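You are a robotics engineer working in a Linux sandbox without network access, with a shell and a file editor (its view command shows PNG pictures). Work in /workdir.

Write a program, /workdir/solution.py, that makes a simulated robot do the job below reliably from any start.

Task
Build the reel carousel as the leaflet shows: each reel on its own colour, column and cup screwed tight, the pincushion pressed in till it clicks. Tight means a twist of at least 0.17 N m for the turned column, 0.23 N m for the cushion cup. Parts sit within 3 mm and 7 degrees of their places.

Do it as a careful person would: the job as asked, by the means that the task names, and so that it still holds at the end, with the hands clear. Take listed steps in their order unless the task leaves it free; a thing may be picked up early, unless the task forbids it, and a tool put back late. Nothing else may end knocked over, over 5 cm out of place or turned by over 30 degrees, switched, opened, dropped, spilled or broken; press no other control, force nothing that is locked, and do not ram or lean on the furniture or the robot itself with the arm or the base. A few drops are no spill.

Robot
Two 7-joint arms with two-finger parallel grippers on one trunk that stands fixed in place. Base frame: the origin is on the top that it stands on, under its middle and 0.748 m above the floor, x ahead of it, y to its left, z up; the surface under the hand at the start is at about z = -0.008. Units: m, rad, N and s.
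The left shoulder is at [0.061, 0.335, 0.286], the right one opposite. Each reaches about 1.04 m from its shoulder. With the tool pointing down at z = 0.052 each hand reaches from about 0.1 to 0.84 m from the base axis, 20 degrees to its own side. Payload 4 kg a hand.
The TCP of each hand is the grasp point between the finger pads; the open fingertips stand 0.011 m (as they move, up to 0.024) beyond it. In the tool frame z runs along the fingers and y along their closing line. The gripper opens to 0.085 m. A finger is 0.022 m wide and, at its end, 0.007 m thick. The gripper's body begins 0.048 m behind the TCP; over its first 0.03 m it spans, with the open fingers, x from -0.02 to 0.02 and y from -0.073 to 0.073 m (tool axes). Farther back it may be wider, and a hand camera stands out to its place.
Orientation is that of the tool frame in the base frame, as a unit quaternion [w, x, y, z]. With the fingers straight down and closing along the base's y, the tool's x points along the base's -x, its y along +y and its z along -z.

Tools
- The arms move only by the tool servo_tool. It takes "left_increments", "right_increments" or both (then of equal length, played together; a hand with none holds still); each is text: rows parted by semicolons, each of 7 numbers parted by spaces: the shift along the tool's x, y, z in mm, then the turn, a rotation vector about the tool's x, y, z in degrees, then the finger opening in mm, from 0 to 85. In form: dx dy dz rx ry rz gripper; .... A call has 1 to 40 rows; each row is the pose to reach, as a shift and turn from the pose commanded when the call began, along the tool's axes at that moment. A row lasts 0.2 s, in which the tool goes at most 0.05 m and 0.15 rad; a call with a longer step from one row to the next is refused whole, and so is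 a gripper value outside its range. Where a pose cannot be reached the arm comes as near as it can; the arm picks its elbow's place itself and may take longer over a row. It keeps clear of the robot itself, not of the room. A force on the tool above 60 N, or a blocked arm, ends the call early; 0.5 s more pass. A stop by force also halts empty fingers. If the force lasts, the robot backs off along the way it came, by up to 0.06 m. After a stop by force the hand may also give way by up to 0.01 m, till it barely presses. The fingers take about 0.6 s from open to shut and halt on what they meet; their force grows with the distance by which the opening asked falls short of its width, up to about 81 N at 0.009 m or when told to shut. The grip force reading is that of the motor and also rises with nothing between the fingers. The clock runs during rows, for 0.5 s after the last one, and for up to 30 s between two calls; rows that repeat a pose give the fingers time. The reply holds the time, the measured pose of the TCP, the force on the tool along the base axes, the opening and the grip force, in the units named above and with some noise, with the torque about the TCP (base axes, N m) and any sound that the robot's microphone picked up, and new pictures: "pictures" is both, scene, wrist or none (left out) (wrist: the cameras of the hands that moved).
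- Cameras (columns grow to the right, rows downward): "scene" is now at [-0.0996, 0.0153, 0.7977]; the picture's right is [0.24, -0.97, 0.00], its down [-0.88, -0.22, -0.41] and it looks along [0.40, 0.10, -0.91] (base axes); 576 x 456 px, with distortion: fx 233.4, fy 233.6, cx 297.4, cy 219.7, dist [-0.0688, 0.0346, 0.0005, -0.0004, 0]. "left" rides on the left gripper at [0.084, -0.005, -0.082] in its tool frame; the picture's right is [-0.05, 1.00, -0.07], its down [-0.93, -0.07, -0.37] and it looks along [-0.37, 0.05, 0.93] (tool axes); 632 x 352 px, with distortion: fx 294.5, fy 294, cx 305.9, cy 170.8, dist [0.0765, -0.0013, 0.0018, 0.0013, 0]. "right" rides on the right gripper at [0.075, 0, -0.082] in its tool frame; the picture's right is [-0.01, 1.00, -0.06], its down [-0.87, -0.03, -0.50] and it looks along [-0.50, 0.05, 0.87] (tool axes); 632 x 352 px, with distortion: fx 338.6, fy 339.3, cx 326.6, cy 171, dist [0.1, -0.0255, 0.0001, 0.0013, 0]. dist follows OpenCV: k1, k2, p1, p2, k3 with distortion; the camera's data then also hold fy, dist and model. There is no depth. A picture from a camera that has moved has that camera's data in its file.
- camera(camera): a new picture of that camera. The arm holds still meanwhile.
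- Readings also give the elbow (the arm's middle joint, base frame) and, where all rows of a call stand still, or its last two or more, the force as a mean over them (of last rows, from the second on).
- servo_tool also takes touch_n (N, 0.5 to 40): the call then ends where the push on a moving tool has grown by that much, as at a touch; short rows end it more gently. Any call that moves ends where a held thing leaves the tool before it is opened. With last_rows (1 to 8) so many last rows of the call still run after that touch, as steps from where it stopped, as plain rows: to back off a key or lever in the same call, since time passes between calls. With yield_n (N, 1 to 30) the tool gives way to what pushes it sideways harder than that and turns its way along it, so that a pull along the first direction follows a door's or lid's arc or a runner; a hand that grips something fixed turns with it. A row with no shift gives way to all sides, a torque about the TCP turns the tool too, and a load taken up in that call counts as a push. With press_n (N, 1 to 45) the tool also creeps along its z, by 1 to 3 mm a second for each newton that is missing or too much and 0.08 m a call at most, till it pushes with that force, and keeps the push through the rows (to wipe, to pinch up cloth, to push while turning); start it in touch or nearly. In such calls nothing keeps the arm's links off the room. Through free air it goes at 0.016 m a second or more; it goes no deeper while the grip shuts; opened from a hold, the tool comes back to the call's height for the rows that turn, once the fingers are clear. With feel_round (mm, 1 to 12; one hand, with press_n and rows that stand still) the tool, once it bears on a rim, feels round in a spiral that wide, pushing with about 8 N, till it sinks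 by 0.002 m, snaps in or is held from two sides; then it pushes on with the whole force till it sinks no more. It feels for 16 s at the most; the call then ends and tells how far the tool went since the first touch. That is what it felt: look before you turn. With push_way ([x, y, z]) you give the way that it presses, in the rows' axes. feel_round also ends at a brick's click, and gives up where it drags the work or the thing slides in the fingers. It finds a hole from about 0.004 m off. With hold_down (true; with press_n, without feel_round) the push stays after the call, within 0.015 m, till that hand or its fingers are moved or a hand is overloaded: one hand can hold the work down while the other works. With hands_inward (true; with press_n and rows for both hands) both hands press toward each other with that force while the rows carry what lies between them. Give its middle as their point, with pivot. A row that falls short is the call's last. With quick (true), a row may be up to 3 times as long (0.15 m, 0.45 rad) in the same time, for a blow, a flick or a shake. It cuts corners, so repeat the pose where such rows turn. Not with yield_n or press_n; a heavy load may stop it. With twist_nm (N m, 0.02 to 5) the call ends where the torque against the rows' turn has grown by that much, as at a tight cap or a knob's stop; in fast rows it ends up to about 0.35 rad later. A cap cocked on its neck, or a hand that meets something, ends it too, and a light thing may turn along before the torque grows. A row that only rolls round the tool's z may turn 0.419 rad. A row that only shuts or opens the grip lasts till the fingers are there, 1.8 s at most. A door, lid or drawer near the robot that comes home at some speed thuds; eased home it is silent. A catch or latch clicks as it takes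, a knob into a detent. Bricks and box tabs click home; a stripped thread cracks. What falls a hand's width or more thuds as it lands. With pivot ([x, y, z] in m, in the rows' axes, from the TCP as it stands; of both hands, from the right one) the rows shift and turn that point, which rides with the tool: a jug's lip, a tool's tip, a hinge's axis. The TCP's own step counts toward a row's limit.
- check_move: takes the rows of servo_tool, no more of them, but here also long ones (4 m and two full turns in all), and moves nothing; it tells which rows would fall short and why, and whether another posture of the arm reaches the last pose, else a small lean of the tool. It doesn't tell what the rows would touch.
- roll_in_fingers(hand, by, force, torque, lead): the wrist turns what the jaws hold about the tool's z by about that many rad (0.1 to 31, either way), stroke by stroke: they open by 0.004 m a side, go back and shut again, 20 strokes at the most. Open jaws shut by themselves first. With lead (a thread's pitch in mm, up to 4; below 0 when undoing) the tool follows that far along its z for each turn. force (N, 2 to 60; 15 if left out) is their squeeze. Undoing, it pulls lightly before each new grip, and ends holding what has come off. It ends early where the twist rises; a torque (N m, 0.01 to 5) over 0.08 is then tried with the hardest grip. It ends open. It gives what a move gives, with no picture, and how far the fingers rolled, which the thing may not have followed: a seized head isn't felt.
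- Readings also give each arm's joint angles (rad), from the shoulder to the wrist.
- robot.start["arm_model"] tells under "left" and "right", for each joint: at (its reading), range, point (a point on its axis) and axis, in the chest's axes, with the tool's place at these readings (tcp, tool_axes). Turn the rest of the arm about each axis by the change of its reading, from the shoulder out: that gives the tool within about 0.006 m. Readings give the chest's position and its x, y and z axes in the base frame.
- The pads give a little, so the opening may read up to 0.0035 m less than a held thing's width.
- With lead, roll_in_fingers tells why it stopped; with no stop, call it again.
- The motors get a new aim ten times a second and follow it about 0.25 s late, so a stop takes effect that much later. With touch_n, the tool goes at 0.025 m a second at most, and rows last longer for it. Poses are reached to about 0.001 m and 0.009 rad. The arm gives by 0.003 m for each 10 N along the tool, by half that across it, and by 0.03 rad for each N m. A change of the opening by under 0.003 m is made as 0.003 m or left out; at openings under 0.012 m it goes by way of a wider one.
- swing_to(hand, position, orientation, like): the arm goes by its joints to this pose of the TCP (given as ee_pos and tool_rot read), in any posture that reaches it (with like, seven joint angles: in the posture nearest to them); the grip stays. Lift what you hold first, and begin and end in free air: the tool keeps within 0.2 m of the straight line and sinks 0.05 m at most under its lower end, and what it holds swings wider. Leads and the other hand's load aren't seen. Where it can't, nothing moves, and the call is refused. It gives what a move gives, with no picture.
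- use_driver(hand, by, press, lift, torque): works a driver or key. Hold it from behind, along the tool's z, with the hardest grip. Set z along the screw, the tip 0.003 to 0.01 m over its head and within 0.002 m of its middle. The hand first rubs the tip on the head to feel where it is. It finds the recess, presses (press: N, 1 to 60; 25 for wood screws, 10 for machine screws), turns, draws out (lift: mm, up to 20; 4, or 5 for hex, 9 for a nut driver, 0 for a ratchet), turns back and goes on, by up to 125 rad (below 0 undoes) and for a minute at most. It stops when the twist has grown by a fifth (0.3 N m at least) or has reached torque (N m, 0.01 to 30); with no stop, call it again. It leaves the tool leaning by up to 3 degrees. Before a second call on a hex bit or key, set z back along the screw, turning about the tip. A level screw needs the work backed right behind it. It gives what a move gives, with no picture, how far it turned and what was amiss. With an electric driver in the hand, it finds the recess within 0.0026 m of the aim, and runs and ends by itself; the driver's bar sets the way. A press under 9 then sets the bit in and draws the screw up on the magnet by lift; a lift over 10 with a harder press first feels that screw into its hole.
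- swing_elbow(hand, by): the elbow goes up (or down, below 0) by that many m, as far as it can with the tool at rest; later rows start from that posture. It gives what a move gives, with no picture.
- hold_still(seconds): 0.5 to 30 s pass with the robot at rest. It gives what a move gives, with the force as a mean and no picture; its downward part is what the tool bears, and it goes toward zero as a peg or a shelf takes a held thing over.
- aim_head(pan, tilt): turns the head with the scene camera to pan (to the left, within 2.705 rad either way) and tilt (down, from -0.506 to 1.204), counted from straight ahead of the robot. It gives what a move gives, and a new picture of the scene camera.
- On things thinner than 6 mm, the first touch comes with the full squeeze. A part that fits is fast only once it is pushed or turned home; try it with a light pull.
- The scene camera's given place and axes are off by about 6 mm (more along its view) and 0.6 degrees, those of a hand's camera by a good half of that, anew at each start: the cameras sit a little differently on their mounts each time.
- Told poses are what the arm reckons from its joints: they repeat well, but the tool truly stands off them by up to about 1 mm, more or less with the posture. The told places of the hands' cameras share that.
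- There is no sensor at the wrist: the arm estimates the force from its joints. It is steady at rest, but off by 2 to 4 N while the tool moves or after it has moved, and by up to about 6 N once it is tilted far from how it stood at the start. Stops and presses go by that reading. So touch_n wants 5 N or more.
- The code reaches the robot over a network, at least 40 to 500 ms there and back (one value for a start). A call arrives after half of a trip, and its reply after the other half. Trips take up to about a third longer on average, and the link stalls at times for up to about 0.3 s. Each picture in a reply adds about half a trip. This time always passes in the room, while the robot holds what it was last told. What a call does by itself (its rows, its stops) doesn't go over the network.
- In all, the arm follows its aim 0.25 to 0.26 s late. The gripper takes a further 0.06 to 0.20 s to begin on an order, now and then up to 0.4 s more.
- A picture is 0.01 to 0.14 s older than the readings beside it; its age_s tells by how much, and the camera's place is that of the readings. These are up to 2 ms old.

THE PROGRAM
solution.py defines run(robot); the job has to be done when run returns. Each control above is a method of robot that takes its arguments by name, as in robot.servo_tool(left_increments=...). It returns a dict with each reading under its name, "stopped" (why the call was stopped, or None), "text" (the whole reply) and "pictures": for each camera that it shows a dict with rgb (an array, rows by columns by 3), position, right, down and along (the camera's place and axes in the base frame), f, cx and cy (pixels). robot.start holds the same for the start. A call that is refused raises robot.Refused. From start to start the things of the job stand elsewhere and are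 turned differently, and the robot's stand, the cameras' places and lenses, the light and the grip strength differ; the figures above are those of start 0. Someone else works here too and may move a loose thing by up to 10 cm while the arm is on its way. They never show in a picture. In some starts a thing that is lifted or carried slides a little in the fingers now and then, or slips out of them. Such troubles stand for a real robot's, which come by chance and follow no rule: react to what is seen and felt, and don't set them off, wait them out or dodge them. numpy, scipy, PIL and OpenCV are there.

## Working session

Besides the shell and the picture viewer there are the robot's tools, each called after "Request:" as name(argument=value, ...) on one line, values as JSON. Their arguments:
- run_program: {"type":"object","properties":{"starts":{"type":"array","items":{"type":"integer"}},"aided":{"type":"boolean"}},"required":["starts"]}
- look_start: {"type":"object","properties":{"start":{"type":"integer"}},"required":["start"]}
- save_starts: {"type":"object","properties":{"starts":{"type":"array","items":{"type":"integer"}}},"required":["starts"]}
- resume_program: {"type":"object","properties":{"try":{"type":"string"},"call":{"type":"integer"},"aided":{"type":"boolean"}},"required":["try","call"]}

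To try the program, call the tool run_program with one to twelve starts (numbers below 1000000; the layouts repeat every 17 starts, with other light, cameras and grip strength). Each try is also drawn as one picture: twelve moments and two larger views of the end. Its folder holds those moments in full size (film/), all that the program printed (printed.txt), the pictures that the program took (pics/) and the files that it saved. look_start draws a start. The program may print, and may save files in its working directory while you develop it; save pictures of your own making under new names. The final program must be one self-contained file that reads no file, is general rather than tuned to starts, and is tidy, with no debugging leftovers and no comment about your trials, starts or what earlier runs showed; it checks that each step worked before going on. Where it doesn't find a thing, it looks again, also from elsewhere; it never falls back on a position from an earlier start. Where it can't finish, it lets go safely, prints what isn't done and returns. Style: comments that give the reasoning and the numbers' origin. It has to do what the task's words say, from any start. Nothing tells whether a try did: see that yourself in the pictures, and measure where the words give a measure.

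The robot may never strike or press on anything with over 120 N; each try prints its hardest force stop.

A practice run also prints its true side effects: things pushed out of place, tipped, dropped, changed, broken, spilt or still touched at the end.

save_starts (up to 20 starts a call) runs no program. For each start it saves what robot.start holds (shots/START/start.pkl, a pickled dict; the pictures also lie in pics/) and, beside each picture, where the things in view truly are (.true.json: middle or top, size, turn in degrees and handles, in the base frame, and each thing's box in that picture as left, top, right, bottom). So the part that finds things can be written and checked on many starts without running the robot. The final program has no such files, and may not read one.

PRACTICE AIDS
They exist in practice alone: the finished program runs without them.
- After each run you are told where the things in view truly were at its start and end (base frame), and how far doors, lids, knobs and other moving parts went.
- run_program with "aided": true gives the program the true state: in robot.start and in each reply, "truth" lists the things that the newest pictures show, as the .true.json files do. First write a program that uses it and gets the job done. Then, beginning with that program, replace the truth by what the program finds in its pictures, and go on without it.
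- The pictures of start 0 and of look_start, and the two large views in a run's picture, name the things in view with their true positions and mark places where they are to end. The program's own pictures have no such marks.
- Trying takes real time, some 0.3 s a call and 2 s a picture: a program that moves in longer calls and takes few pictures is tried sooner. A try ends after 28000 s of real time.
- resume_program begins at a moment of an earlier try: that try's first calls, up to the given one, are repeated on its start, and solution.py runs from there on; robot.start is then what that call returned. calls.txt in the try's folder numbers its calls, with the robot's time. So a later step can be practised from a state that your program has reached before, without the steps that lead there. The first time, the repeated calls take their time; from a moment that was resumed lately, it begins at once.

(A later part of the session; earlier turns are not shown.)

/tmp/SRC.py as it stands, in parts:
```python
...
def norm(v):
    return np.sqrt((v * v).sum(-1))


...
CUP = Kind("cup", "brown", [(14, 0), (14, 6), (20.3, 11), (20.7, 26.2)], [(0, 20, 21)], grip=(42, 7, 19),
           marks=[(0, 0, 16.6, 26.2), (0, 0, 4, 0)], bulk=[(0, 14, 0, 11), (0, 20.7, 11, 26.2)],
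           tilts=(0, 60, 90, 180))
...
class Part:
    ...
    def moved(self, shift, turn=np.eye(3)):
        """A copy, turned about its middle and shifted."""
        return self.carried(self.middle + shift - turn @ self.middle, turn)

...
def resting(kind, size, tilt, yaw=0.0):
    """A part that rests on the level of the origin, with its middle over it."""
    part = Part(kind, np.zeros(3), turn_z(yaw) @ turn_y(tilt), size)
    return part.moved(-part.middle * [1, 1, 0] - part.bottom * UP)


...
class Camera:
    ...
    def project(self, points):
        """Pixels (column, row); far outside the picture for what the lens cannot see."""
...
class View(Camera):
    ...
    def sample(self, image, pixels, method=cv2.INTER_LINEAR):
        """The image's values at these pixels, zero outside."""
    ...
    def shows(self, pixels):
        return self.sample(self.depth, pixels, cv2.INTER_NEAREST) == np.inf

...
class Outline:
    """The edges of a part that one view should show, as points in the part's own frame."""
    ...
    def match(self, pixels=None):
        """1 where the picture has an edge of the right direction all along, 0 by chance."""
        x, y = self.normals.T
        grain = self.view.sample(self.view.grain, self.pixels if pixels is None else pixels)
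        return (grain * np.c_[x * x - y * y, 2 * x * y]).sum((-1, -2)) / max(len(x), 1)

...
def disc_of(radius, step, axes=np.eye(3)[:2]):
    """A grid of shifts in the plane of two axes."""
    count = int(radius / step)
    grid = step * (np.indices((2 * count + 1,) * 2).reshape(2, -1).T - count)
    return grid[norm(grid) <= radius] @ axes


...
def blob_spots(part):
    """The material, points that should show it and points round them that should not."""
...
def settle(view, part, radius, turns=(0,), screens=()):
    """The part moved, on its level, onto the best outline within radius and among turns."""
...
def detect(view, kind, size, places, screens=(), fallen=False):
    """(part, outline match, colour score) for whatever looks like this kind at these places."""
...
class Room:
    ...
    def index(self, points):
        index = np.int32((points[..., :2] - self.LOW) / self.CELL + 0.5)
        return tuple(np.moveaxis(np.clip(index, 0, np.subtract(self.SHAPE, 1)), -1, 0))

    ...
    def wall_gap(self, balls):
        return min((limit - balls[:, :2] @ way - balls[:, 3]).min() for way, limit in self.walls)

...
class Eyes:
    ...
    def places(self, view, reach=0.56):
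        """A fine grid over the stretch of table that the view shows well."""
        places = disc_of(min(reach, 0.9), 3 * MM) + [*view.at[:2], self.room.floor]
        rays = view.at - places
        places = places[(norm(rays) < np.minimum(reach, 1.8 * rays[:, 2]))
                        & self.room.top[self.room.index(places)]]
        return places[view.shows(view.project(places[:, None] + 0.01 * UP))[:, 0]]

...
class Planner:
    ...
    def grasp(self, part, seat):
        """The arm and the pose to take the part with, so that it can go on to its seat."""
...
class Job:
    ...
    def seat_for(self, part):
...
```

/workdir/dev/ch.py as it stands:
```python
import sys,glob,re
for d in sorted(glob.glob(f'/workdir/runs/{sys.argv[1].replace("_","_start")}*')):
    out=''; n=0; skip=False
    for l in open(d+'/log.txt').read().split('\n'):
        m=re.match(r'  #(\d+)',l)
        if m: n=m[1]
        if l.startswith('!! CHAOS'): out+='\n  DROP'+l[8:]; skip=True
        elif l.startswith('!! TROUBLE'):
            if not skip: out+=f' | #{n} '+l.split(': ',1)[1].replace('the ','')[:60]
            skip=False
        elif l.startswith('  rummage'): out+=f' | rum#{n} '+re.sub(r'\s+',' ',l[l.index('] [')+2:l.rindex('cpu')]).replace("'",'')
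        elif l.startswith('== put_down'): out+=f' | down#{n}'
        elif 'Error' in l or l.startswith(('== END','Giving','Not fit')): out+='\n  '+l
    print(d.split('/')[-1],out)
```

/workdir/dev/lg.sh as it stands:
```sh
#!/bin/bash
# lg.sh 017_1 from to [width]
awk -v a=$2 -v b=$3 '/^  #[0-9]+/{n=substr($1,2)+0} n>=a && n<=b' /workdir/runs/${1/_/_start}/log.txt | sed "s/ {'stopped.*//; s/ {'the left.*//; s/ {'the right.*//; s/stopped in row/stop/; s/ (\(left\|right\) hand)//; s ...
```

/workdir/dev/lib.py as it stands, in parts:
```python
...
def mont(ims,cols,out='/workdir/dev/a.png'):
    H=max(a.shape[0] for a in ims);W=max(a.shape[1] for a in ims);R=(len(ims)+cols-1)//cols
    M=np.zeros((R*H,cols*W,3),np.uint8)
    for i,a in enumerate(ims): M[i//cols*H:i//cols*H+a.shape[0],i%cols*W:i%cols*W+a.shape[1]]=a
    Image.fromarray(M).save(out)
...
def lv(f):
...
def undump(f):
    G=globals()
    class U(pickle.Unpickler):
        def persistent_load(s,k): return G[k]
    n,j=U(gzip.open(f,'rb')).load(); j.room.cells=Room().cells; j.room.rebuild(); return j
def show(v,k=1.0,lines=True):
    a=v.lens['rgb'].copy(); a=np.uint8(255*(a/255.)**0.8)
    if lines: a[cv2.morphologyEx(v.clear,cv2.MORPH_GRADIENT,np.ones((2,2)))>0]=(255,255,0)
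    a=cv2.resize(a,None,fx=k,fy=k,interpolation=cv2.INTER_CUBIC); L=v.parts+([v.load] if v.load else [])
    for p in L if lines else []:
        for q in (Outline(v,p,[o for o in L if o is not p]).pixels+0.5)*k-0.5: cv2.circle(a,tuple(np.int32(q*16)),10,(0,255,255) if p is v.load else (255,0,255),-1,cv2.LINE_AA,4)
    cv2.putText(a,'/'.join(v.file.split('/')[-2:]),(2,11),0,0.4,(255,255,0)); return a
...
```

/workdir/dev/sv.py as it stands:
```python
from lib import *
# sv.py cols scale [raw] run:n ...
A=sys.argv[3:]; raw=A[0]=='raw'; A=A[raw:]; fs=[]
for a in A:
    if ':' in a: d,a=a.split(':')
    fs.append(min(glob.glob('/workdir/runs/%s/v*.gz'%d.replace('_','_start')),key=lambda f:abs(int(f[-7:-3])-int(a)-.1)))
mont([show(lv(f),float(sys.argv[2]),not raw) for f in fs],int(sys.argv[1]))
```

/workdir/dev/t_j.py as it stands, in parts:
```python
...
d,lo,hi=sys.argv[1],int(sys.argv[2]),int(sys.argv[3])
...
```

```bash
cd /workdir/dev; python3 ch.py 034 | cut -c1-900; grep -c leant ../runs/034*/log.txt | tr '\n' ' '; grep -h examine ../runs/034*/log.txt | cut -c1-200
```

```text
034_start139  | down#119
  DROP #341 reel | rum#349 [reel[ 359. -193. 39.] err[ 9.1 -7. -4.5] tilt0 red]  | #359 reel has moved | #366 reel is not where it was | rum#371 [reel[ 340. -186. 43.] err[-9.7 -0.3 0.5] tilt0 red]  | down#378
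  DROP #516 cup | rum#519 [cup[ 297. -409. 11.]]  | down#534
  DROP #549 cup | rum#552 [cup[ 181. -306. 18.]axis[-0.6 -0.6 0.5]]  | down#566
  DROP #581 cup | rum#587 [cup[353. -74. 152.]axis[-0.2 0.8 0.5]] 
  DROP #596 cup | rum#610 []  | #672 no cup is to be seen | rum#678 []  | #726 no cup is to be seen | rum#735 []  | #785 no cup is to be seen | rum#791 []  | #837 no cup is to be seen | rum#843 []  | #895 no cup is to be seen | rum#901 []  | #944 no cup is to be seen | rum#950 []  | #1001 no cup is to be seen | rum#1007 []  | #1075 no cup is to be seen | rum#1084 []  | #1130 no cup is to be seen
  Giving up: no cup is to be seen.
  Not fitted: 1 x cup, 1 x pincushion, 2 x thimble
  == END #1138 t2578 cpu782
034_start140  | down#47
  DROP #202 dowel | rum#206 [dowel[364. 144. 24.] err[ -8.5 -21.6 5.9] tilt90 reel] 
  DROP #235 dowel | rum#238 [dowel[489. 361. -4.]axis[ 0.1 -1. 0. ] err[0.4 1. 0.5] tilt90 reel] 
  DROP #334 reel | rum#337 [reel[380. 107. 8.]axis[ 0.3 -1. 0. ] err[-0.7 -3.4 0.3] tilt90 green] 
  DROP #381 shelf | rum#384 [shelf[215. 467. 3.] err[1. 0.7 0.4] tilt0 thimble] 
  ValueError: list.remove(x): x not in list | #393 fingers don't hold shelf | rum#397 [shelf[195. 532. 3.] err[0.4 0.4 0.4] tilt0 thimble] 
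  ValueError: list.remove(x): x not in list | down#423
  DROP #545 thimble | rum#550 [thimble[ 444. -293. 3.]axis[ 0.8 0.6 -0.1] err[-174. -136.2 1.4] tilt90 steel]  | #554 two views of thimble don't agree | rum#556 [thimble[ 616. -155. 3.]axis[ 0.7 -0.7 -0.1] err[-2.2 1.7 1.4] tilt90 steel]  | down#567 | rum#575 [thimble[ 572. -125. 3.]axis[-1. -0. -0.1] err[0.1 0.5 1.4] tilt90 steel]  | down#590
  DROP #592 thimble | rum#595 [thimble[ 672. -104. 3.]axis[-1. -0.2 -0.1] err[0.2 0.8 1.4] tilt90 steel]  | down#605
  == END #634 t1524 cpu205
034_start141  | down#107
  DROP #109 column | rum#119 [column[552. 249. 17.]axis[0.5 0.9 0. ]]  | down#166 | rum#181 [column[501. 149. 17.]axis[0.5 0.9 0. ] err[-0.2 1.2 1.5] tilt91 turned]  | #204 fingers don't hold column | rum#212 [column[501. 149. 17.]axis[0.5 0.9 0. ] err[-0.4 0. 1.5] tilt91 turned]  | down#229
  DROP #455 reel | rum#459 [reel[ 460. -155. 15.]axis[1. 0.3 0. ] err[0.8 1.9 0.3] tilt90 green] 
  DROP #473 reel | rum#478 [reel[ 366. -153. 44.] err[0.1 0.1 0.9] tilt180 green] 
  DROP #589 cup | rum#592 [cup[ 421. -382. 12.]] 
  DROP #709 thimble | rum#713 [thimble[ 334. -564. 11.]axis[ 0. 0. -1.] err[1.2 0.4 3.1] tilt90 steel]  | #717 there is no room to handle thimble | rum#719 [thimble[ 333. -563. 10.]axis[-1. 0.1 -0.1] err[0.1 1.3 2.1] tilt90 steel]  | down#730 | rum#738 [thimble[ 399. -450. 10.]axis[ 0.5 0.9 -0.1] err[-0.8 -1.1 2.1] tilt90 steel]  | down#748
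  == END #774 t1528 cpu245
034_start142  | down#58
  DROP #89 column | rum#95 [column[394. -58. 80.]]  | #95 no column is to be seen
  DROP #266 dowel | rum#269 [dowel[ 487. -105. 25.] err[ 0.9 0.5 -0.7] tilt0 reel] 
  DROP #500 pincushion | rum#503 [pincushion[ 459. -430. 12.]]  | down#520
  DROP #522 pincushion | rum#525 [pincushion[ 471. -380. 12.] err[ 0.5 -0.1 -0.3] tilt0 red]  | down#535 | down#552
  DROP #554 pincushion | rum#558 [pincushion[ 437. -366. 12.] err[-0.4 0.8 -0.3] tilt0 red]  | down#568
  DROP #590 pincushion | rum#596 [pincushion[ 474. -198. 12.]] 
  DROP #609 pincushion | rum#618 []  | #656 no pincushion is to be seen | rum#665 [pincushion[ 498. -172. 12.]axis[ 0. 0. -1.] err[ 0.3 -0.6 -0.3] tilt180 red]  | down#675
  DROP #677 pincushion | rum#680 [pincushion[ 394. -205. 12.]]  | down#690 | rum#698 [pincushion[ 243. -179. 17.]axis[-0.9 0. 0.4] err[0.1 0.1 1. ] tilt59 red]  | down#708 | down#726
  DROP #728 pincushion | rum#731 [pincushion[ 236. -135. 12.]] 
  DROP #743 pincushion | rum#752 [pincushion[399. -57. 164.] err[-0.1 -0.1 0.4] tilt0 red]  | down#759
  DROP #761 pincushion | rum#766 [pincushion[400. -55. 164.] err[ 0.2 0.5 -0.1] tilt0 red]  | #766 no pincushion is to be seen
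  == END #821 t2057 cpu601
034_start145  | down#57
  DROP #227 dowel | rum#233 [dowel[240. 163. 25.]axis[-0.1 1. 0. ] err[ 0.8 -0.1 1.2] tilt90 reel]  | #235 dowel is not where it was | rum#240 [dowel[240. 163. 25.]axis[-0. 1. 0.] err[1.4 0.2 1.2] tilt90 reel]  | #309 fingers don't hold reel | rum#313 [reel[415. 91. 16.]axis[-1. 0.2 0. ] err[-0.3 0.5 1.6] tilt90 red] 
  DROP #409 shelf | rum#412 [shelf[446. 311. 11.] err[-0.9 0.3 1.8] tilt0 thimble] 
  ValueError: list.remove(x): x not in list
  DROP #424 shelf | rum#427 [shelf[415. 273. 11.] err[-1.4 4.4 -9.2] tilt12 thimble] 
  ValueError: list.remove(x): x not in list | down#438 | #442 fingers don't hold shelf | rum#446 [shelf[508. 408. 11.] err[ 0.6 -0.8 1.8] tilt0 thimble] 
  ValueError: list.remove(x): x not in list
  == END #600 t1247 cpu125
034_start146  | down#40
  DROP #63 column | rum#66 [column[565. 592. 19.]axis[ 0.4 -0.9 0. ]]  | down#76
  DROP #78 column | rum#83 [column[441. 540. 19.]axis[-0.9 0.3 0. ] err[ 0.1 -0.2 0.7] tilt91 turned]  | down#102
  DROP #110 column | rum#365 [reel[169. 92. 17.]axis[ 0.7 -0.7 0. ] err[ 1.4 1.3 -0.4] tilt90 red] 
  DROP #427 cup | rum#433 [cup[385. 104. 160.]]  | #433 no cup is to be seen
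  DROP #535 thimble | rum#539 [thimble[481. -48. 11.]axis[ 0.5 -0.9 -0.1] err[-1.7 0.3 1.2] tilt90 steel]  | down#550
  == END #580 t1409 cpu203
034_start148  | #17 left hand was stopped on its way: stopped in row 16 (left ha | #69 column is not where it was | down#83
  DROP #106 column | rum#110 [column[406. 171. 54.] err[0.4 0.4 0.2] tilt0 turned] 
  DROP #396 shelf | rum#400 [shelf[277. 283. 5.] err[-0.5 -0.8 0.1] tilt0 thimble] 
  ValueError: list.remove(x): x not in list
  DROP #415 shelf | rum#419 [shelf[277. 285. 5.] err[-0.8 -0.4 0.1] tilt0 thimble] 
  ValueError: list.remove(x): x not in list
  DROP #435 shelf | #445 base was not where it had been | #451 base was not where it had been | #457 base was not where it had been | #461 base was not where it had been | #467 base was not where it had been | #471 base was not where it had been | #475 base was not where it had been | #479 base was not where it had been
  Giving up: the base was not where it had been.
  Not fitted: 1 x shelf, 1 x cup, 1 x pincushion, 2 x thimble
  == END #480 t1029 cpu119
034_start149  | down#60 | rum#71 [column[477. 374. 15.]axis[0.5 0.9 0. ]]  | down#91 | #274 reel is not where it was
  DROP #314 reel | rum#317 [reel[ 313. -193. 18.] err[ 1. -1.2 0.2] tilt180 purple] 
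  DROP #376 reel | rum#380 [reel[ 359. -118. 14.]axis[-0.5 -0.8 0. ] err[-0.3 -3.5 0.5] tilt90 white] 
  DROP #426 cup | rum#434 []  | #465 there is no room to handle cup | rum#467 [cup[-14. -69. 18.]axis[-1. 0.2 0. ] err[ 0.1 -1. -0.1] tilt90 cushion]  | #474 there is no room to handle cup | rum#476 [cup[-14. -69. 18.]axis[-1. 0.2 0. ] err[-0.5 -0.7 -0.1] tilt90 cushion]  | #480 there is no room to handle cup | rum#482 [cup[-15. -69. 18.]axis[-1. 0.2 0. ] err[-0.6 -0.8 -0.1] tilt90 cushion]  | #488 there is no room to handle cup | rum#492 [cup[-14. -69. 18.]axis[-1. 0.2 0. ] err[-0.4 -1.4 -0.1] tilt90 cushion]  | #497 there is no room to handle cup | rum#499 [cup[-14. -69. 18.]axis[-1. 0.2 0. ] err[ 0.3 -1. -0.1] tilt90 cushion]  | #503 two views of cup don't agree | rum#505 [cup[-14. -69. 18.]axis[-1. 0.2 0. ] err[-0.3 -0.7 -0.1] tilt90 cushion]  | #509 there is no room to handle cup | rum#513 [cup[-15. -69. 18.]axis[-1. 0.2 0. ] err[-1.1 -1.2 -0.1] tilt90 cushion]  | #517 there is no r
  Giving up: two views of the cup don't agree.
  Not fitted: 1 x cup, 1 x pincushion, 2 x thimble
  == END #548 t1315 cpu354
../runs/034_start139/log.txt:0 ../runs/034_start140/log.txt:0 ../runs/034_start141/log.txt:0 ../runs/034_start142/log.txt:0 ../runs/034_start145/log.txt:0 ../runs/034_start146/log.txt:0 ../runs/034_start148/log.txt:1 ../runs/034_start149/log.txt:0   examine column[326.  74.  64.] -> column[326.  75.  64.] t0  cpu19.8
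  examine reel[ 175. -175.   20.] -> reel[ 157. -198.   20.] t0  err[-1.2  0.2  0.8] tilt0 red cpu4.4
  examine cup[ 297. -409.   11.] -> cup[ 299. -411.   11.] t0  cpu15.4
  examine cup[ 181. -306.   18.]axis[-0.6 -0.6  0.5] -> cup[ 171. -312.   11.] t0  cpu15.4
  examine column[475. 425.  54.] -> column[475. 426.  54.] t0  cpu20.4
  examine dowel[364. 144.  24.] -> dowel[373. 166.  18.]axis[0.4 0.9 0. ] t90  err[-0.  -0.3  0.2] tilt90 reel cpu14.5
  examine dowel[489. 361.  -4.]axis[ 0.1 -1.   0. ] -> dowel[489. 360.  -4.]axis[-0.1  1.   0. ] t90  err[0.3 0.  0.5] tilt90 reel cpu14.1
  examine reel[380. 107.   8.]axis[ 0.3 -1.   0. ] -> reel[381. 110.   8.]axis[-0.2  1.   0. ] t90  err[-0.3  0.   0.3] tilt90 green cpu4.2
  examine shelf[215. 467.   3.] -> shelf[215. 467.   3.] t0  err[1.  0.7 0.4] tilt0 thimble cpu6.7
  examine shelf[195. 532.   3.] -> shelf[195. 533.   3.] t0  err[0.2 0.6 0.4] tilt0 thimble cpu6.6
!! TROUBLE #554 in examine: two views of the thimble don't agree
  examine thimble[ 616. -155.    3.]axis[ 0.7 -0.7 -0.1] -> thimble[ 617. -156.    3.]axis[ 0.7 -0.7 -0.1] t95  err[-0.7  1.1  1.4] tilt90 steel cpu14.0
  examine thimble[ 572. -125.    3.]axis[-1.  -0.  -0.1] -> thimble[ 573. -124.    3.]axis[-1.  -0.  -0.1] t95  err[0.6 0.6 1.4] tilt90 steel cpu13.6
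  examine thimble[ 672. -104.    3.]axis[-1.  -0.2 -0.1] -> thimble[ 673. -104.    3.]axis[-1.  -0.1 -0.1] t95  err[1.  0.6 1.4] tilt90 steel cpu13.8
  examine thimble[ 575. -125.    4.] -> thimble[ 574. -125.    4.] t0  err[ 0.8 -0.   0.4] tilt0 steel cpu14.1
  examine column[552. 249.  17.]axis[0.5 0.9 0. ] -> column[552. 249.  17.]axis[0.5 0.9 0. ] t90  err[0.1 0.8 1.5] tilt91 turned cpu20.9
  examine column[501. 149.  17.]axis[0.5 0.9 0. ] -> column[501. 149.  17.]axis[0.5 0.9 0. ] t90  err[0.1 0.6 1.5] tilt91 turned cpu22.1
  examine column[501. 149.  17.]axis[0.5 0.9 0. ] -> column[501. 149.  17.]axis[0.5 0.9 0. ] t90  cpu21.9
  examine column[450. 149.  64.] -> column[450. 149.  64.] t0  cpu22.3
  examine reel[ 460. -155.   15.]axis[1.  0.3 0. ] -> reel[ 460. -156.   15.]axis[-0.9 -0.3  0. ] t90  err[0.7 1.5 0.3] tilt90 green cpu4.3
  examine cup[ 421. -382.   12.] -> cup[ 421. -381.   12.] t0  cpu16.0
  examine thimble[ 334. -564.   11.]axis[ 0.  0. -1.] -> thimble[ 334. -563.    9.]axis[-1.   0.1  0. ] t88  err[0.5 0.6 1.4] tilt90 steel cpu13.6
  examine thimble[ 333. -563.   10.]axis[-1.   0.1 -0.1] -> thimble[ 332. -563.   10.]axis[-1.   0.1 -0.1] t95  err[-0.7  1.3  2.1] tilt90 steel cpu13.7
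  examine thimble[ 399. -450.   10.]axis[ 0.5  0.9 -0.1] -> thimble[ 399. -448.   10.]axis[ 0.5  0.9 -0.1] t95  err[-0.7  0.8  2.1] tilt90 steel cpu14.1
  examine thimble[425. -50.  11.] -> thimble[425. -51.  11.] t0  err[-0.6  0.4  1.1] tilt0 steel cpu13.9
  examine column[474. 326.  54.] -> column[474. 325.  54.] t0  cpu20.3
  examine dowel[ 487. -105.   25.] -> dowel[ 486. -107.   25.] t0  err[-0.1 -0.7 -0.7] tilt0 reel cpu13.9
  examine pincushion[ 459. -430.   12.] -> pincushion[ 459. -430.   15.] t16  err[-0.1 -0.1  3.4] tilt0 red cpu17.0
  examine pincushion[ 471. -380.   12.] -> pincushion[ 471. -379.   11.] t19  err[ 0.4  0.5 -1.2] tilt0 red cpu17.4
  examine pincushion[ 450. -375.   12.] -> pincushion[ 440. -374.   15.] t12  err[-0.7  0.   2.7] tilt0 red cpu16.8
  examine pincushion[ 437. -366.   12.] -> pincushion[ 437. -366.   14.] t10  cpu16.8
  examine pincushion[ 401. -326.   12.] -> pincushion[ 396. -326.   12.] t0  err[-0.7  0.4 -0.3] tilt0 red cpu17.2
  examine pincushion[ 474. -198.   12.] -> pincushion[ 474. -200.   12.] t0  cpu17.5
  examine pincushion[ 498. -172.   12.]axis[ 0.  0. -1.] -> pincushion[ 498. -171.   12.]axis[-0. -0. -1.] t180  cpu16.6
  examine pincushion[ 394. -205.   12.] -> pincushion[ 395. -205.   12.]axis[-0. -0. -1.] t180  err[-0.1  0.2 -0.3] tilt180 red cpu17.5
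  examine pincushion[ 243. -179.   17.]axis[-0.9  0.   0.4] -> pincushion[ 242. -179.   17.]axis[-0.8  0.   0.5] t57  err[-0.5  0.2  1.3] tilt59 red cpu17.3
  examine pincushion[ 250. -175.   12.] -> pincushion[ 250. -176.   16.] t18  cpu16.5
  examine pincushion[ 236. -135.   12.] -> pincushion[ 236. -135.   12.] t0  err[-0.4  0.2 -0.3] tilt0 red cpu16.8
  examine column[401. 600.  60.] -> column[400. 601.  60.] t0  cpu19.2
  examine reel[415.  91.  16.]axis[-1.   0.2  0. ] -> reel[416.  92.  16.]axis[-1.   0.2 -0. ] t90  err[0.9 0.6 1.6] tilt90 red cpu4.0
  examine shelf[446. 311.  11.] -> shelf[446. 311.  11.] t0  err[-0.6  0.1  1.8] tilt0 thimble cpu6.1
  examine shelf[415. 273.  11.] -> shelf[416. 270.  22.] t12  err[0.2 0.5 2. ] tilt12 thimble cpu6.7
  examine shelf[508. 408.  11.] -> shelf[507. 409.  11.] t0  err[ 0.1 -0.4  1.8] tilt0 thimble cpu6.7
  examine column[326. 575.  66.] -> column[327. 574.  66.] t0  cpu20.2
  examine column[565. 592.  19.]axis[ 0.4 -0.9  0. ] -> column[566. 593.  19.]axis[ 0.4 -0.9  0. ] t90  err[ 0.3 -0.3  0.7] tilt91 turned cpu20.9
  examine column[441. 540.  19.]axis[-0.9  0.3  0. ] -> column[441. 540.  19.]axis[-0.9  0.3 -0. ] t90  err[-0.2 -0.1  0.7] tilt91 turned cpu22.8
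  examine column[450. 549.  66.] -> column[450. 548.  66.] t0  err[ 0.3  0.4 -0.4] tilt0 turned cpu22.6
  examine reel[169.  92.  17.]axis[ 0.7 -0.7  0. ] -> reel[168.  90.  17.]axis[-0.8  0.6  0. ] t90  err[ 0.4 -0.5 -0.4] tilt90 red cpu4.2
  examine thimble[481. -48.  11.]axis[ 0.5 -0.9 -0.1] -> thimble[482. -48.  11.]axis[ 0.3 -0.9  0. ] t88  err[-0.7 -0.1  0.6] tilt90 steel cpu13.8
  examine thimble[425. -75.  12.] -> thimble[425. -77.  12.] t0  err[-0.9 -0.6  0.3] tilt0 steel cpu13.7
  examine column[451. 400.  54.] -> column[451. 400.  54.] t0  err[0.5 0.8 0.2] tilt0 turned cpu19.6
  examine column[406. 171.  54.] -> column[407. 172.  54.] t0  err[0.7 0.7 0.2] tilt0 turned cpu21.2
  examine shelf[277. 283.   5.] -> shelf[277. 284.   5.] t0  err[0.4 0.4 0.1] tilt0 thimble cpu6.6
  examine shelf[277. 285.   5.] -> shelf[277. 284.   5.] t0  err[-0.8 -0.9  0.1] tilt0 thimble cpu6.3
  examine column[477. 374.  15.]axis[0.5 0.9 0. ] -> column[478. 375.  15.]axis[0.5 0.9 0. ] t90  cpu19.6
  examine column[475. 375.  57.] -> column[475. 374.  57.] t0  cpu20.7
  examine reel[ 313. -193.   18.] -> reel[ 312. -193.   18.] t0  err[ 0.3 -1.3  0.2] tilt180 purple cpu4.3
  examine reel[ 359. -118.   14.]axis[-0.5 -0.8  0. ] -> reel[ 360. -115.   14.]axis[-0.5 -0.8  0. ] t90  err[ 0.6 -1.2  0.5] tilt90 white cpu4.1
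  examine cup[-14. -69.  18.]axis[-1.   0.2  0. ] -> cup[-15. -68.  18.]axis[-1.   0.2 -0. ] t90  err[-0.6 -0.5 -0.1] tilt90 cushion cpu15.4
  examine cup[-14. -69.  18.]axis[-1.   0.2  0. ] -> cup[-14. -69.  18.]axis[-1.   0.2  0. ] t90  err[-0.5 -1.3 -0.1] tilt90 cushion cpu15.5
  examine cup[-14. -69.  18.]axis[-1.   0.2  0. ] -> cup[-15. -68.  18.]axis[-1.   0.2  0. ] t90  err[-1.2 -0.4 -0.1] tilt90 cushion cpu15.4
  examine cup[-15. -69.  18.]axis[-1.   0.2  0. ] -> cup[-14. -69.  18.]axis[-1.   0.2 -0. ] t90  err[ 0.2 -0.8 -0.1] tilt90 cushion cpu15.4
  examine cup[-14. -69.  18.]axis[-1.   0.2  0. ] -> cup[-14. -69.  18.]axis[-1.   0.2 -0. ] t90  err[-0.2 -0.6 -0.1] tilt90 cushion cpu15.5
!! TROUBLE #503 in examine: two views of the cup don't agree
  examine cup[-14. -69.  18.]axis[-1.   0.2  0. ] -> cup[-14. -69.  18.]axis[-1.   0.2  0. ] t90  err[ 0.4 -1.2 -0.1] tilt90 cushion cpu15.8
  examine cup[-15. -69.  18.]axis[-1.   0.2  0. ] -> cup[-17. -68.  18.]axis[-1.   0.1  0.2] t81  err[-3.  0. -0.] tilt90 cushion cpu15.6
  examine cup[-14. -69.  18.]axis[-1.   0.2  0. ] -> cup[-15. -69.  18.]axis[-1.   0.2  0. ] t90  err[-0.9 -1.1 -0.1] tilt90 cushion cpu15.4
  examine cup[-14. -69.  18.]axis[-1.   0.2  0. ] -> cup[-15. -69.  18.]axis[-1.   0.2  0. ] t90  err[-0.7 -0.9 -0.1] tilt90 cushion cpu15.7
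  examine cup[-14. -69.  18.]axis[-1.   0.2  0. ] -> cup[-15. -68.  18.]axis[-1.   0.2  0. ] t90  err[-1.5 -0.5 -0.1] tilt90 cushion cpu15.9
!! TROUBLE #545 in examine: two views of the cup don't agree
```

```bash
cd /workdir/dev; ./lg.sh 034_148 0 24 330; grep leant ../runs/034_start148/log.txt | cut -c100-500; ./lg.sh 034_148 60 76 200 | grep -v "^  #[0-9]* t"; OMP_NUM_THREADS=1 python3 sv.py 3 0.8 034_148:0 1 8 14 69 034_139:606
```

```text
== prepare #0 t0
  #0 picture scene
  #1 aim_head {'pan': -0.5, 'tilt': 1.1} 
  #1 picture scene
  #2 swing_to {'hand': 'right', 'like': [-0.2598137365438966, 0.5193086657574125, -0.7973333333333332, 1.5372084382992888, 0.3806666666666666, 1.3460137804732297, 2.5783446210738274], 'position': [0.4886, -0.2375, 0.2735], 'orientation': [0.0, 0.0, 1.0, 0.0]} [-0.333, 0.463, -0.827, 1.531, 0.347, 1.304, 2.606]
  #3 swing_to {'hand': 'right', 'like': [-0.02362747308779317, 0.42961733151482506, -0.3986666666666666, 1.5454168765985776, 0.1903333333333333, 1.2970275609464597, 2.7536892421476553], 'position': [0.4886, -0.2375, 0.2735], 'orientation': [0.0, 0.0, 1.0, 0.0]} [-0.08, 0.375, -0.414, 1.538, 0.154, 1.265, 2.786]
  #4 swing_to {'hand': 'right', 'like': [0.21255879036831027, 0.3399259972722376, 0.0, 1.5536253148978665, -0.0, 1.2480413414196894, 2.9290338632214827], 'position': [0.4886, -0.2375, 0.2735], 'orientation': [0.0, 0.0, 1.0, 0.0]} [0.175, 0.346, -0.047, 1.546, 0.016, 1.255, 2.916]
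  #5 t15 r n34  [ 158.  -697.1  458.3] h-1.31 l0.00 F [0.1, 0.4, 0.0] w85.1/85 g0 e0.07 q0.2,1.1,-0.2 
  #6 t19 l n19  [439.8 372.4 422.7] h-0.62 l-0.01 F [0.2, -1.5, 0.0] w85.1/85 g0 e0.00 q0.2,0.1,-0.0 
  #7 t21 l n7  [412.1 476.2 455.7] h0.30 l-0.00 F [-0.1, -2.1, 0.3] w85.1/85 g0 e0.01 q0.2,0.3,-0.0 
  #8 t22 l n2  [404.2 490.3 459.4] h0.44 l0.00 F [0.2, -1.3, -0.1] w85.1/85 g0 e0.01 q0.2,0.3,-0.1 
  #9 aim_head {'pan': 0.01, 'tilt': 1.1} 
  #9 picture scene
  #10 t28 l n16  [205.1  73.5 173. ] h1.09 l-0.00 F [-0.3, -1.1, 0.1] w85.1/85 g0 e0.02 q0.2,-0.3,0.1 
  #11 picture left
  #12 t32 l n14  [ 155.8 -143.7  249.1] h0.10 l-0.70 F [-0.6, -0.1, -1.3] w85.1/85 g0 e0.06 q0.6,-0.4,0.8 
  #13 picture left
  #14 t37 l n20  [442.7  34.4 232. ] h-0.91 l0.34 F [-0.6, -1.8, 0.1] w85.1/85 g0 e0.12 q0.9,-0.8,0.5 
  #15 picture left
  #16 t42 l n16  [375.  130.  245.2] h-1.87 l-0.71 F [-0.7, -1.2, 1.0] w85.1/85 g0 e0.32 q1.0,-1.6,0.4 the left upper arm leant on something, up to 82 N | hardest press of base, trunk or arm so far: 55 N | stops so far: 1 | stop 16: the arm was blocked (upper arm on something outside); 
  #17 t44 l n4  [355.5  76.1 240.6] h-1.89 l-0.70 F [-1.0, -0.4, 1.2] w85.1/85 g0 e0.31 q0.9,-1.6,0.4 hardest press of base, trunk or arm so far: 55 N | stops so far: 1
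!! TROUBLE #17 in get_ready: the left hand was stopped on its way: stop 16: the arm was blocked (upper arm on something outside); the commanded pose is now the measured one
Trying again: the left hand was stopped on its way: stop 16: the arm was blocked (upper arm on something outside); the commanded pose is now the measured one.
== prepare #17 t44
  #17 picture scene
  #18 aim_head {'pan': -0.5, 'tilt': 1.1} 
  #18 picture scene
  #19 swing_to {'hand': 'left', 'like': [-0.47919681494034083, 0.7702552321122005, -1.17675, 1.9681773394787991, 0.08730873603936651, 0.91839378101207, 1.2793718319053702], 'position': [0.3556, 0.0764, 0.2407], 'orientation': [-0.278, -0.55, 0.761, -0.201]} [-0.665, 0.679, -1.292, 1.962, -0.049, 0.812, 1.419]
  #20 swing_to {'hand': 'left', 'like': [-0.26039362988068165, 0.6175104642244009, -0.7845, 1.974354678957598, -0.205382527921267, 0.9837875620241401, 1.57774366381074], 'position': [0.3556, 0.0764, 0.2407], 'orientation': [-0.278, -0.55, 0.761, -0.201]} [-0.524, 0.492, -0.967, 1.965, -0.394, 0.876, 1.77]
  #21 swing_to {'hand': 'left', 'like': [-0.041590444821022476, 0.4647656963366015, -0.39225, 1.9805320184363973, -0.4980737918819005, 1.04918134303621, 1.8761154957161104], 'position': [0.3556, 0.0764, 0.2407], 'orientation': [-0.278, -0.55, 0.761, -0.201]} [-0.185, 0.354, -0.466, 1.972, -0.654, 1.009, 2.03]
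  #22 swing_to {'hand': 'left', 'like': [0.17721274023863662, 0.3120209284488019, 0.0, 1.9867093579151964, -0.790765055842534, 1.1145751240482802, 2.1744873276214802], 'position': [0.3556, 0.0764, 0.2407], 'orientation': [-0.278, -0.55, 0.761, -0.201]} [0.138, 0.314, -0.049, 1.984, -0.777, 1.107, 2.159]
  #23 t56 l n10  [506.5 338.6 363.2] h-0.60 l-0.32 F [-1.2, -2.2, 0.2] w85.1/85 g0 e0.01 q0.1,0.3,-0.3 hardest press of base, trunk or arm so far: 55 N | stops so far: 1
  #24 t58 l n7  [420.1 481.9 447.5] h0.31 l-0.04 F [-0.3, -2.3, 1.0] w85.1/85 g0 e0.03 q0.2,0.6,-0.1 hardest press of base, trunk or arm so far: 55 N | stops so far: 1
.0,-1.6,0.4 the left upper arm leant on something, up to 82 N | hardest press of base, trunk or arm so far: 55 N | stops so far: 1 | stopped in row 16 (left hand): the arm was blocked (upper arm on something outside); 
  #62 picture left
  #65 picture left
  notice + ['reel[  64. -245.   15.] err[0.6 0.4 0.7] tilt0 purple'] - [] cpu0.1
== pick #65 t158 column
  grasp column[443. 316.  12.]axis[-0.3 -1.   0. ] left h-1.83 l-0.30 cpu6.3
  #69 picture left
!! TROUBLE #69 in confirm: the column is not where it was
Trying again: the column is not where it was.
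== pick #70 t175 column
  #72 picture left
  notice + ['column[466. 392.  12.]axis[-0.2 -1.   0. ] err[-0.7 -1.1  1.8] tilt91 turned'] - [] cpu0.6
  grasp column[466. 392.  12.]axis[-0.2 -1.   0. ] left h1.37 l-0.45 cpu1.2
  #74 swing_to {'hand': 'left', 'like': [0.7448948192437603, 0.8386168885084244, 0.9075, 2.067681415127092, -0.3466782062520185, 0.6386433412908461, -1.1201263114363278], 'position': [0.4666, 0.3939, 
  #75 swing_to {'hand': 'left', 'like': [0.5557896384875205, 0.7552337770168487, 0.605, 2.0603628302541845, 0.03264358749596297, 0.6452866825816921, -1.4882526228726554], 'position': [0.4666, 0.3939, 
  #76 swing_to {'hand': 'left', 'like': [0.3666844577312808, 0.6718506655252731, 0.3025, 2.053044245381277, 0.41196538124394433, 0.6519300238725382, -1.8563789343089832], 'position': [0.4666, 0.3939, 
```

View /workdir/dev/a.png

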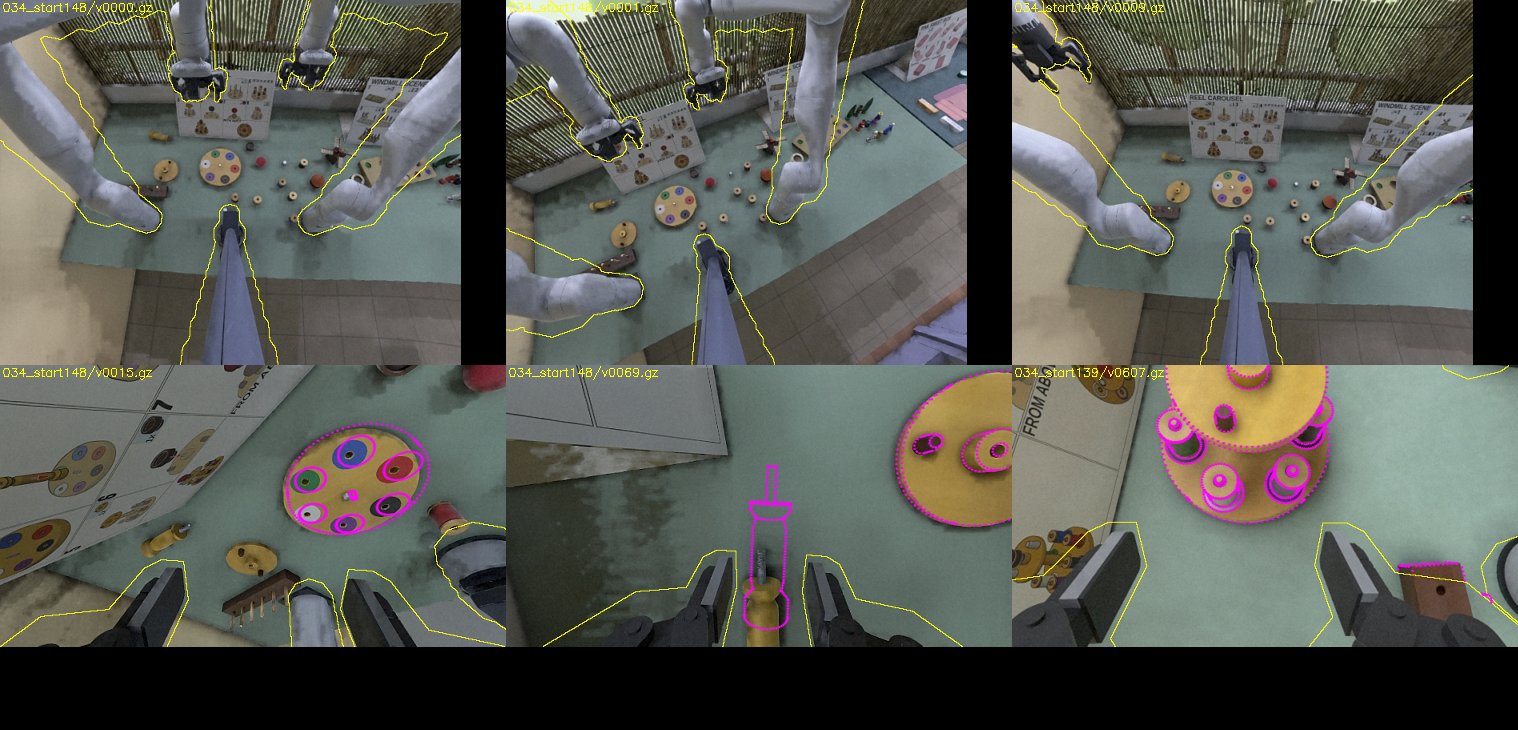

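```bash
cd /workdir/dev; cat > /tmp/v.py <<'E'
import sys; sys.path.insert(0,'/workdir/dev')
from lib import *
ims=[]
for d,P,lo in(('034_139',[0.681,0.346,0.011],596),('034_149',[-0.014,-0.068,0.018],460)):
    c=[]
    for f in sorted(glob.glob('/workdir/runs/%s/v*.gz'%d.replace('_','_start'))):
        n=int(f[-7:-3])
        if lo<n<lo+200:
            v=lv(f); px=v.project(np.array([P]))
            if v.shows(px)[0]: c.append((norm(v.at-P),n,v,px[0]))
    print(d,[(round(a,2),n) for a,n,_,_ in c])
    for _,n,v,px in sorted(c,key=lambda x:x[0])[:2]:
        a=show(v,1,False); cv2.circle(a,tuple(np.int32(px)),40,(255,0,0)); ims.append(a)
mont(ims,2)
E
OMP_NUM_THREADS=1 python3 /tmp/v.py
```

```text
034_139 [(np.float64(0.46), 619), (np.float64(0.38), 669), (np.float64(0.46), 745), (np.float64(0.36), 781)]
034_149 [(np.float64(0.35), 461), (np.float64(0.22), 463), (np.float64(0.22), 465), (np.float64(0.28), 467), (np.float64(0.36), 469), (np.float64(0.35), 474), (np.float64(0.28), 476), (np.float64(0.22), 478), (np.float64(0.22), 480), (np.float64(0.35), 482), (np.float64(0.36), 486), (np.float64(0.22), 488), (np.float64(0.28), 490), (np.float64(0.28), 492), (np.float64(0.22), 494), (np.float64(0.35), 497), (np.float64(0.28), 499), (np.float64(0.28), 503), (np.float64(0.28), 505), (np.float64(0.22), 507), (np.float64(0.28), 509), (np.float64(0.28), 511), (np.float64(0.35), 513), (np.float64(0.22), 515), (np.float64(0.22), 517), (np.float64(0.28), 519), (np.float64(0.28), 521), (np.float64(0.35), 523), (np.float64(0.28), 525), (np.float64(0.22), 527), (np.float64(0.22), 529), (np.float64(0.28), 532), (np.float64(0.35), 537), (np.float64(0.22), 539), (np.float64(0.28), 541), (np.float64(0.22), 543)]
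```

View /workdir/dev/a.png

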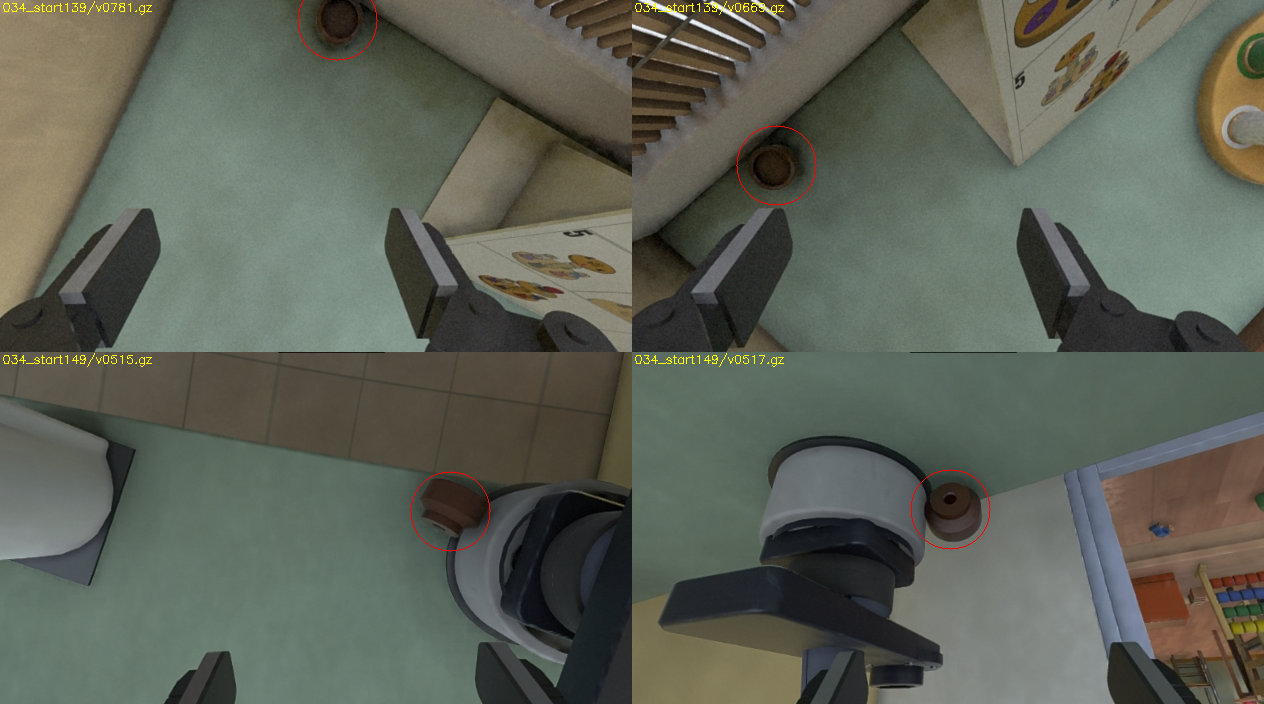

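```bash
cd /workdir/dev; cat > /tmp/v.py <<'E'
import sys; sys.path.insert(0,'/workdir/dev')
from lib import *
j=undump('/workdir/runs/034_start139/e0672.gz'); P=np.array([0.681,0.346,j.room.floor]); v=lv('/workdir/runs/034_start139/v0669.gz')
print(j.room.walls,j.room.wall_gap(np.r_[P,0][None]),j.room.top[j.room.index(P)])
pl=j.eyes.places(v); print(norm(pl-P).min(), v.at)
m=resting(CUP,j.eyes.base.size,0).moved(P); _,i,o=blob_spots(m)
print(v.sample(v.colour,v.project(i)).T); print(v.sample(v.colour,v.project(o)).T, v.sample(v.table,v.project(o)))
print([(p.middle,a,b) for p,a,b in detect(v,CUP,m.size,disc_of(.05,.003)+P,[],True)], Outline(v,settle(v,m,.005)).match())
j.parts.append(m)
t=time.time(); print(j.planner.grasp(m,j.seat_for(m)),time.time()-t)
E
OMP_NUM_THREADS=1 python3 /tmp/v.py
```

```text
[(array([0.02, 1.  ], dtype=float32), np.float32(0.5030208)), (array([-0.02, -1.  ], dtype=float32), np.float32(1.2994678)), (array([ 1.  , -0.02], dtype=float32), np.float32(0.67899126))] 0.003344147015362897 True
0.0017995714671589986 [0.61 0.2  0.35]
[[ 0.25  0.39  0.6   0.5   0.35  0.39  0.52  0.47  0.43  0.47  0.31  0.43]
 [-0.11 -0.11 -0.16 -0.32 -0.14 -0.08 -0.44 -0.35 -0.29 -0.28 -0.03 -0.03]
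 [-2.19 -2.08 -1.83 -1.53 -1.28 -1.23 -1.6  -1.61 -1.58 -1.85 -2.15 -2.2 ]]
[[ 0.05  0.06  0.05  0.04  0.02  0.05  0.01  0.14  0.23  0.27  0.14  0.11]
 [-0.18 -0.14 -0.07 -0.08 -0.14 -0.12 -0.17 -0.12 -0.08 -0.2  -0.23 -0.26]
 [-0.85 -0.71 -0.56 -0.76 -1.09 -1.14 -1.65 -1.8  -1.89 -1.22 -1.72 -1.15]] [0 0 1 0 0 0 0 0 0 0 0 0]
[(array([0.68, 0.34, 0.01]), np.float64(0.49457042754555014), np.float64(0.5755660235881805)), (array([0.68, 0.34, 0.02]), np.float64(0.31986702042148235), np.float64(0.5643690526485443)), (array([0.68, 0.35, 0.01]), np.float64(0.358708353169268), np.float64(0.6197483539581299))] 0.4945711962027548Traceback (most recent call last):
  File "/tmp/v.py", line 10, in <module>
    t=time.time(); print(j.planner.grasp(m,j.seat_for(m)),time.time()-t)
                         ~~~~~~~~~~~~~~~^^^^^^^^^^^^^^^^^
  File "/tmp/SRC.py", line 1854, in grasp
    arm, pose, end, _ = self.onward(part, seat, lambda goal: self.transfer(part, goal))
                        ~~~~~~~~~~~^^^^^^^^^^^^^^^^^^^^^^^^^^^^^^^^^^^^^^^^^^^^^^^^^^^^
  File "/tmp/SRC.py", line 1848, in onward
    raise Trouble(f"there is no room to handle the {part.kind.name}")
lib.Trouble: there is no room to handle the cup
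```

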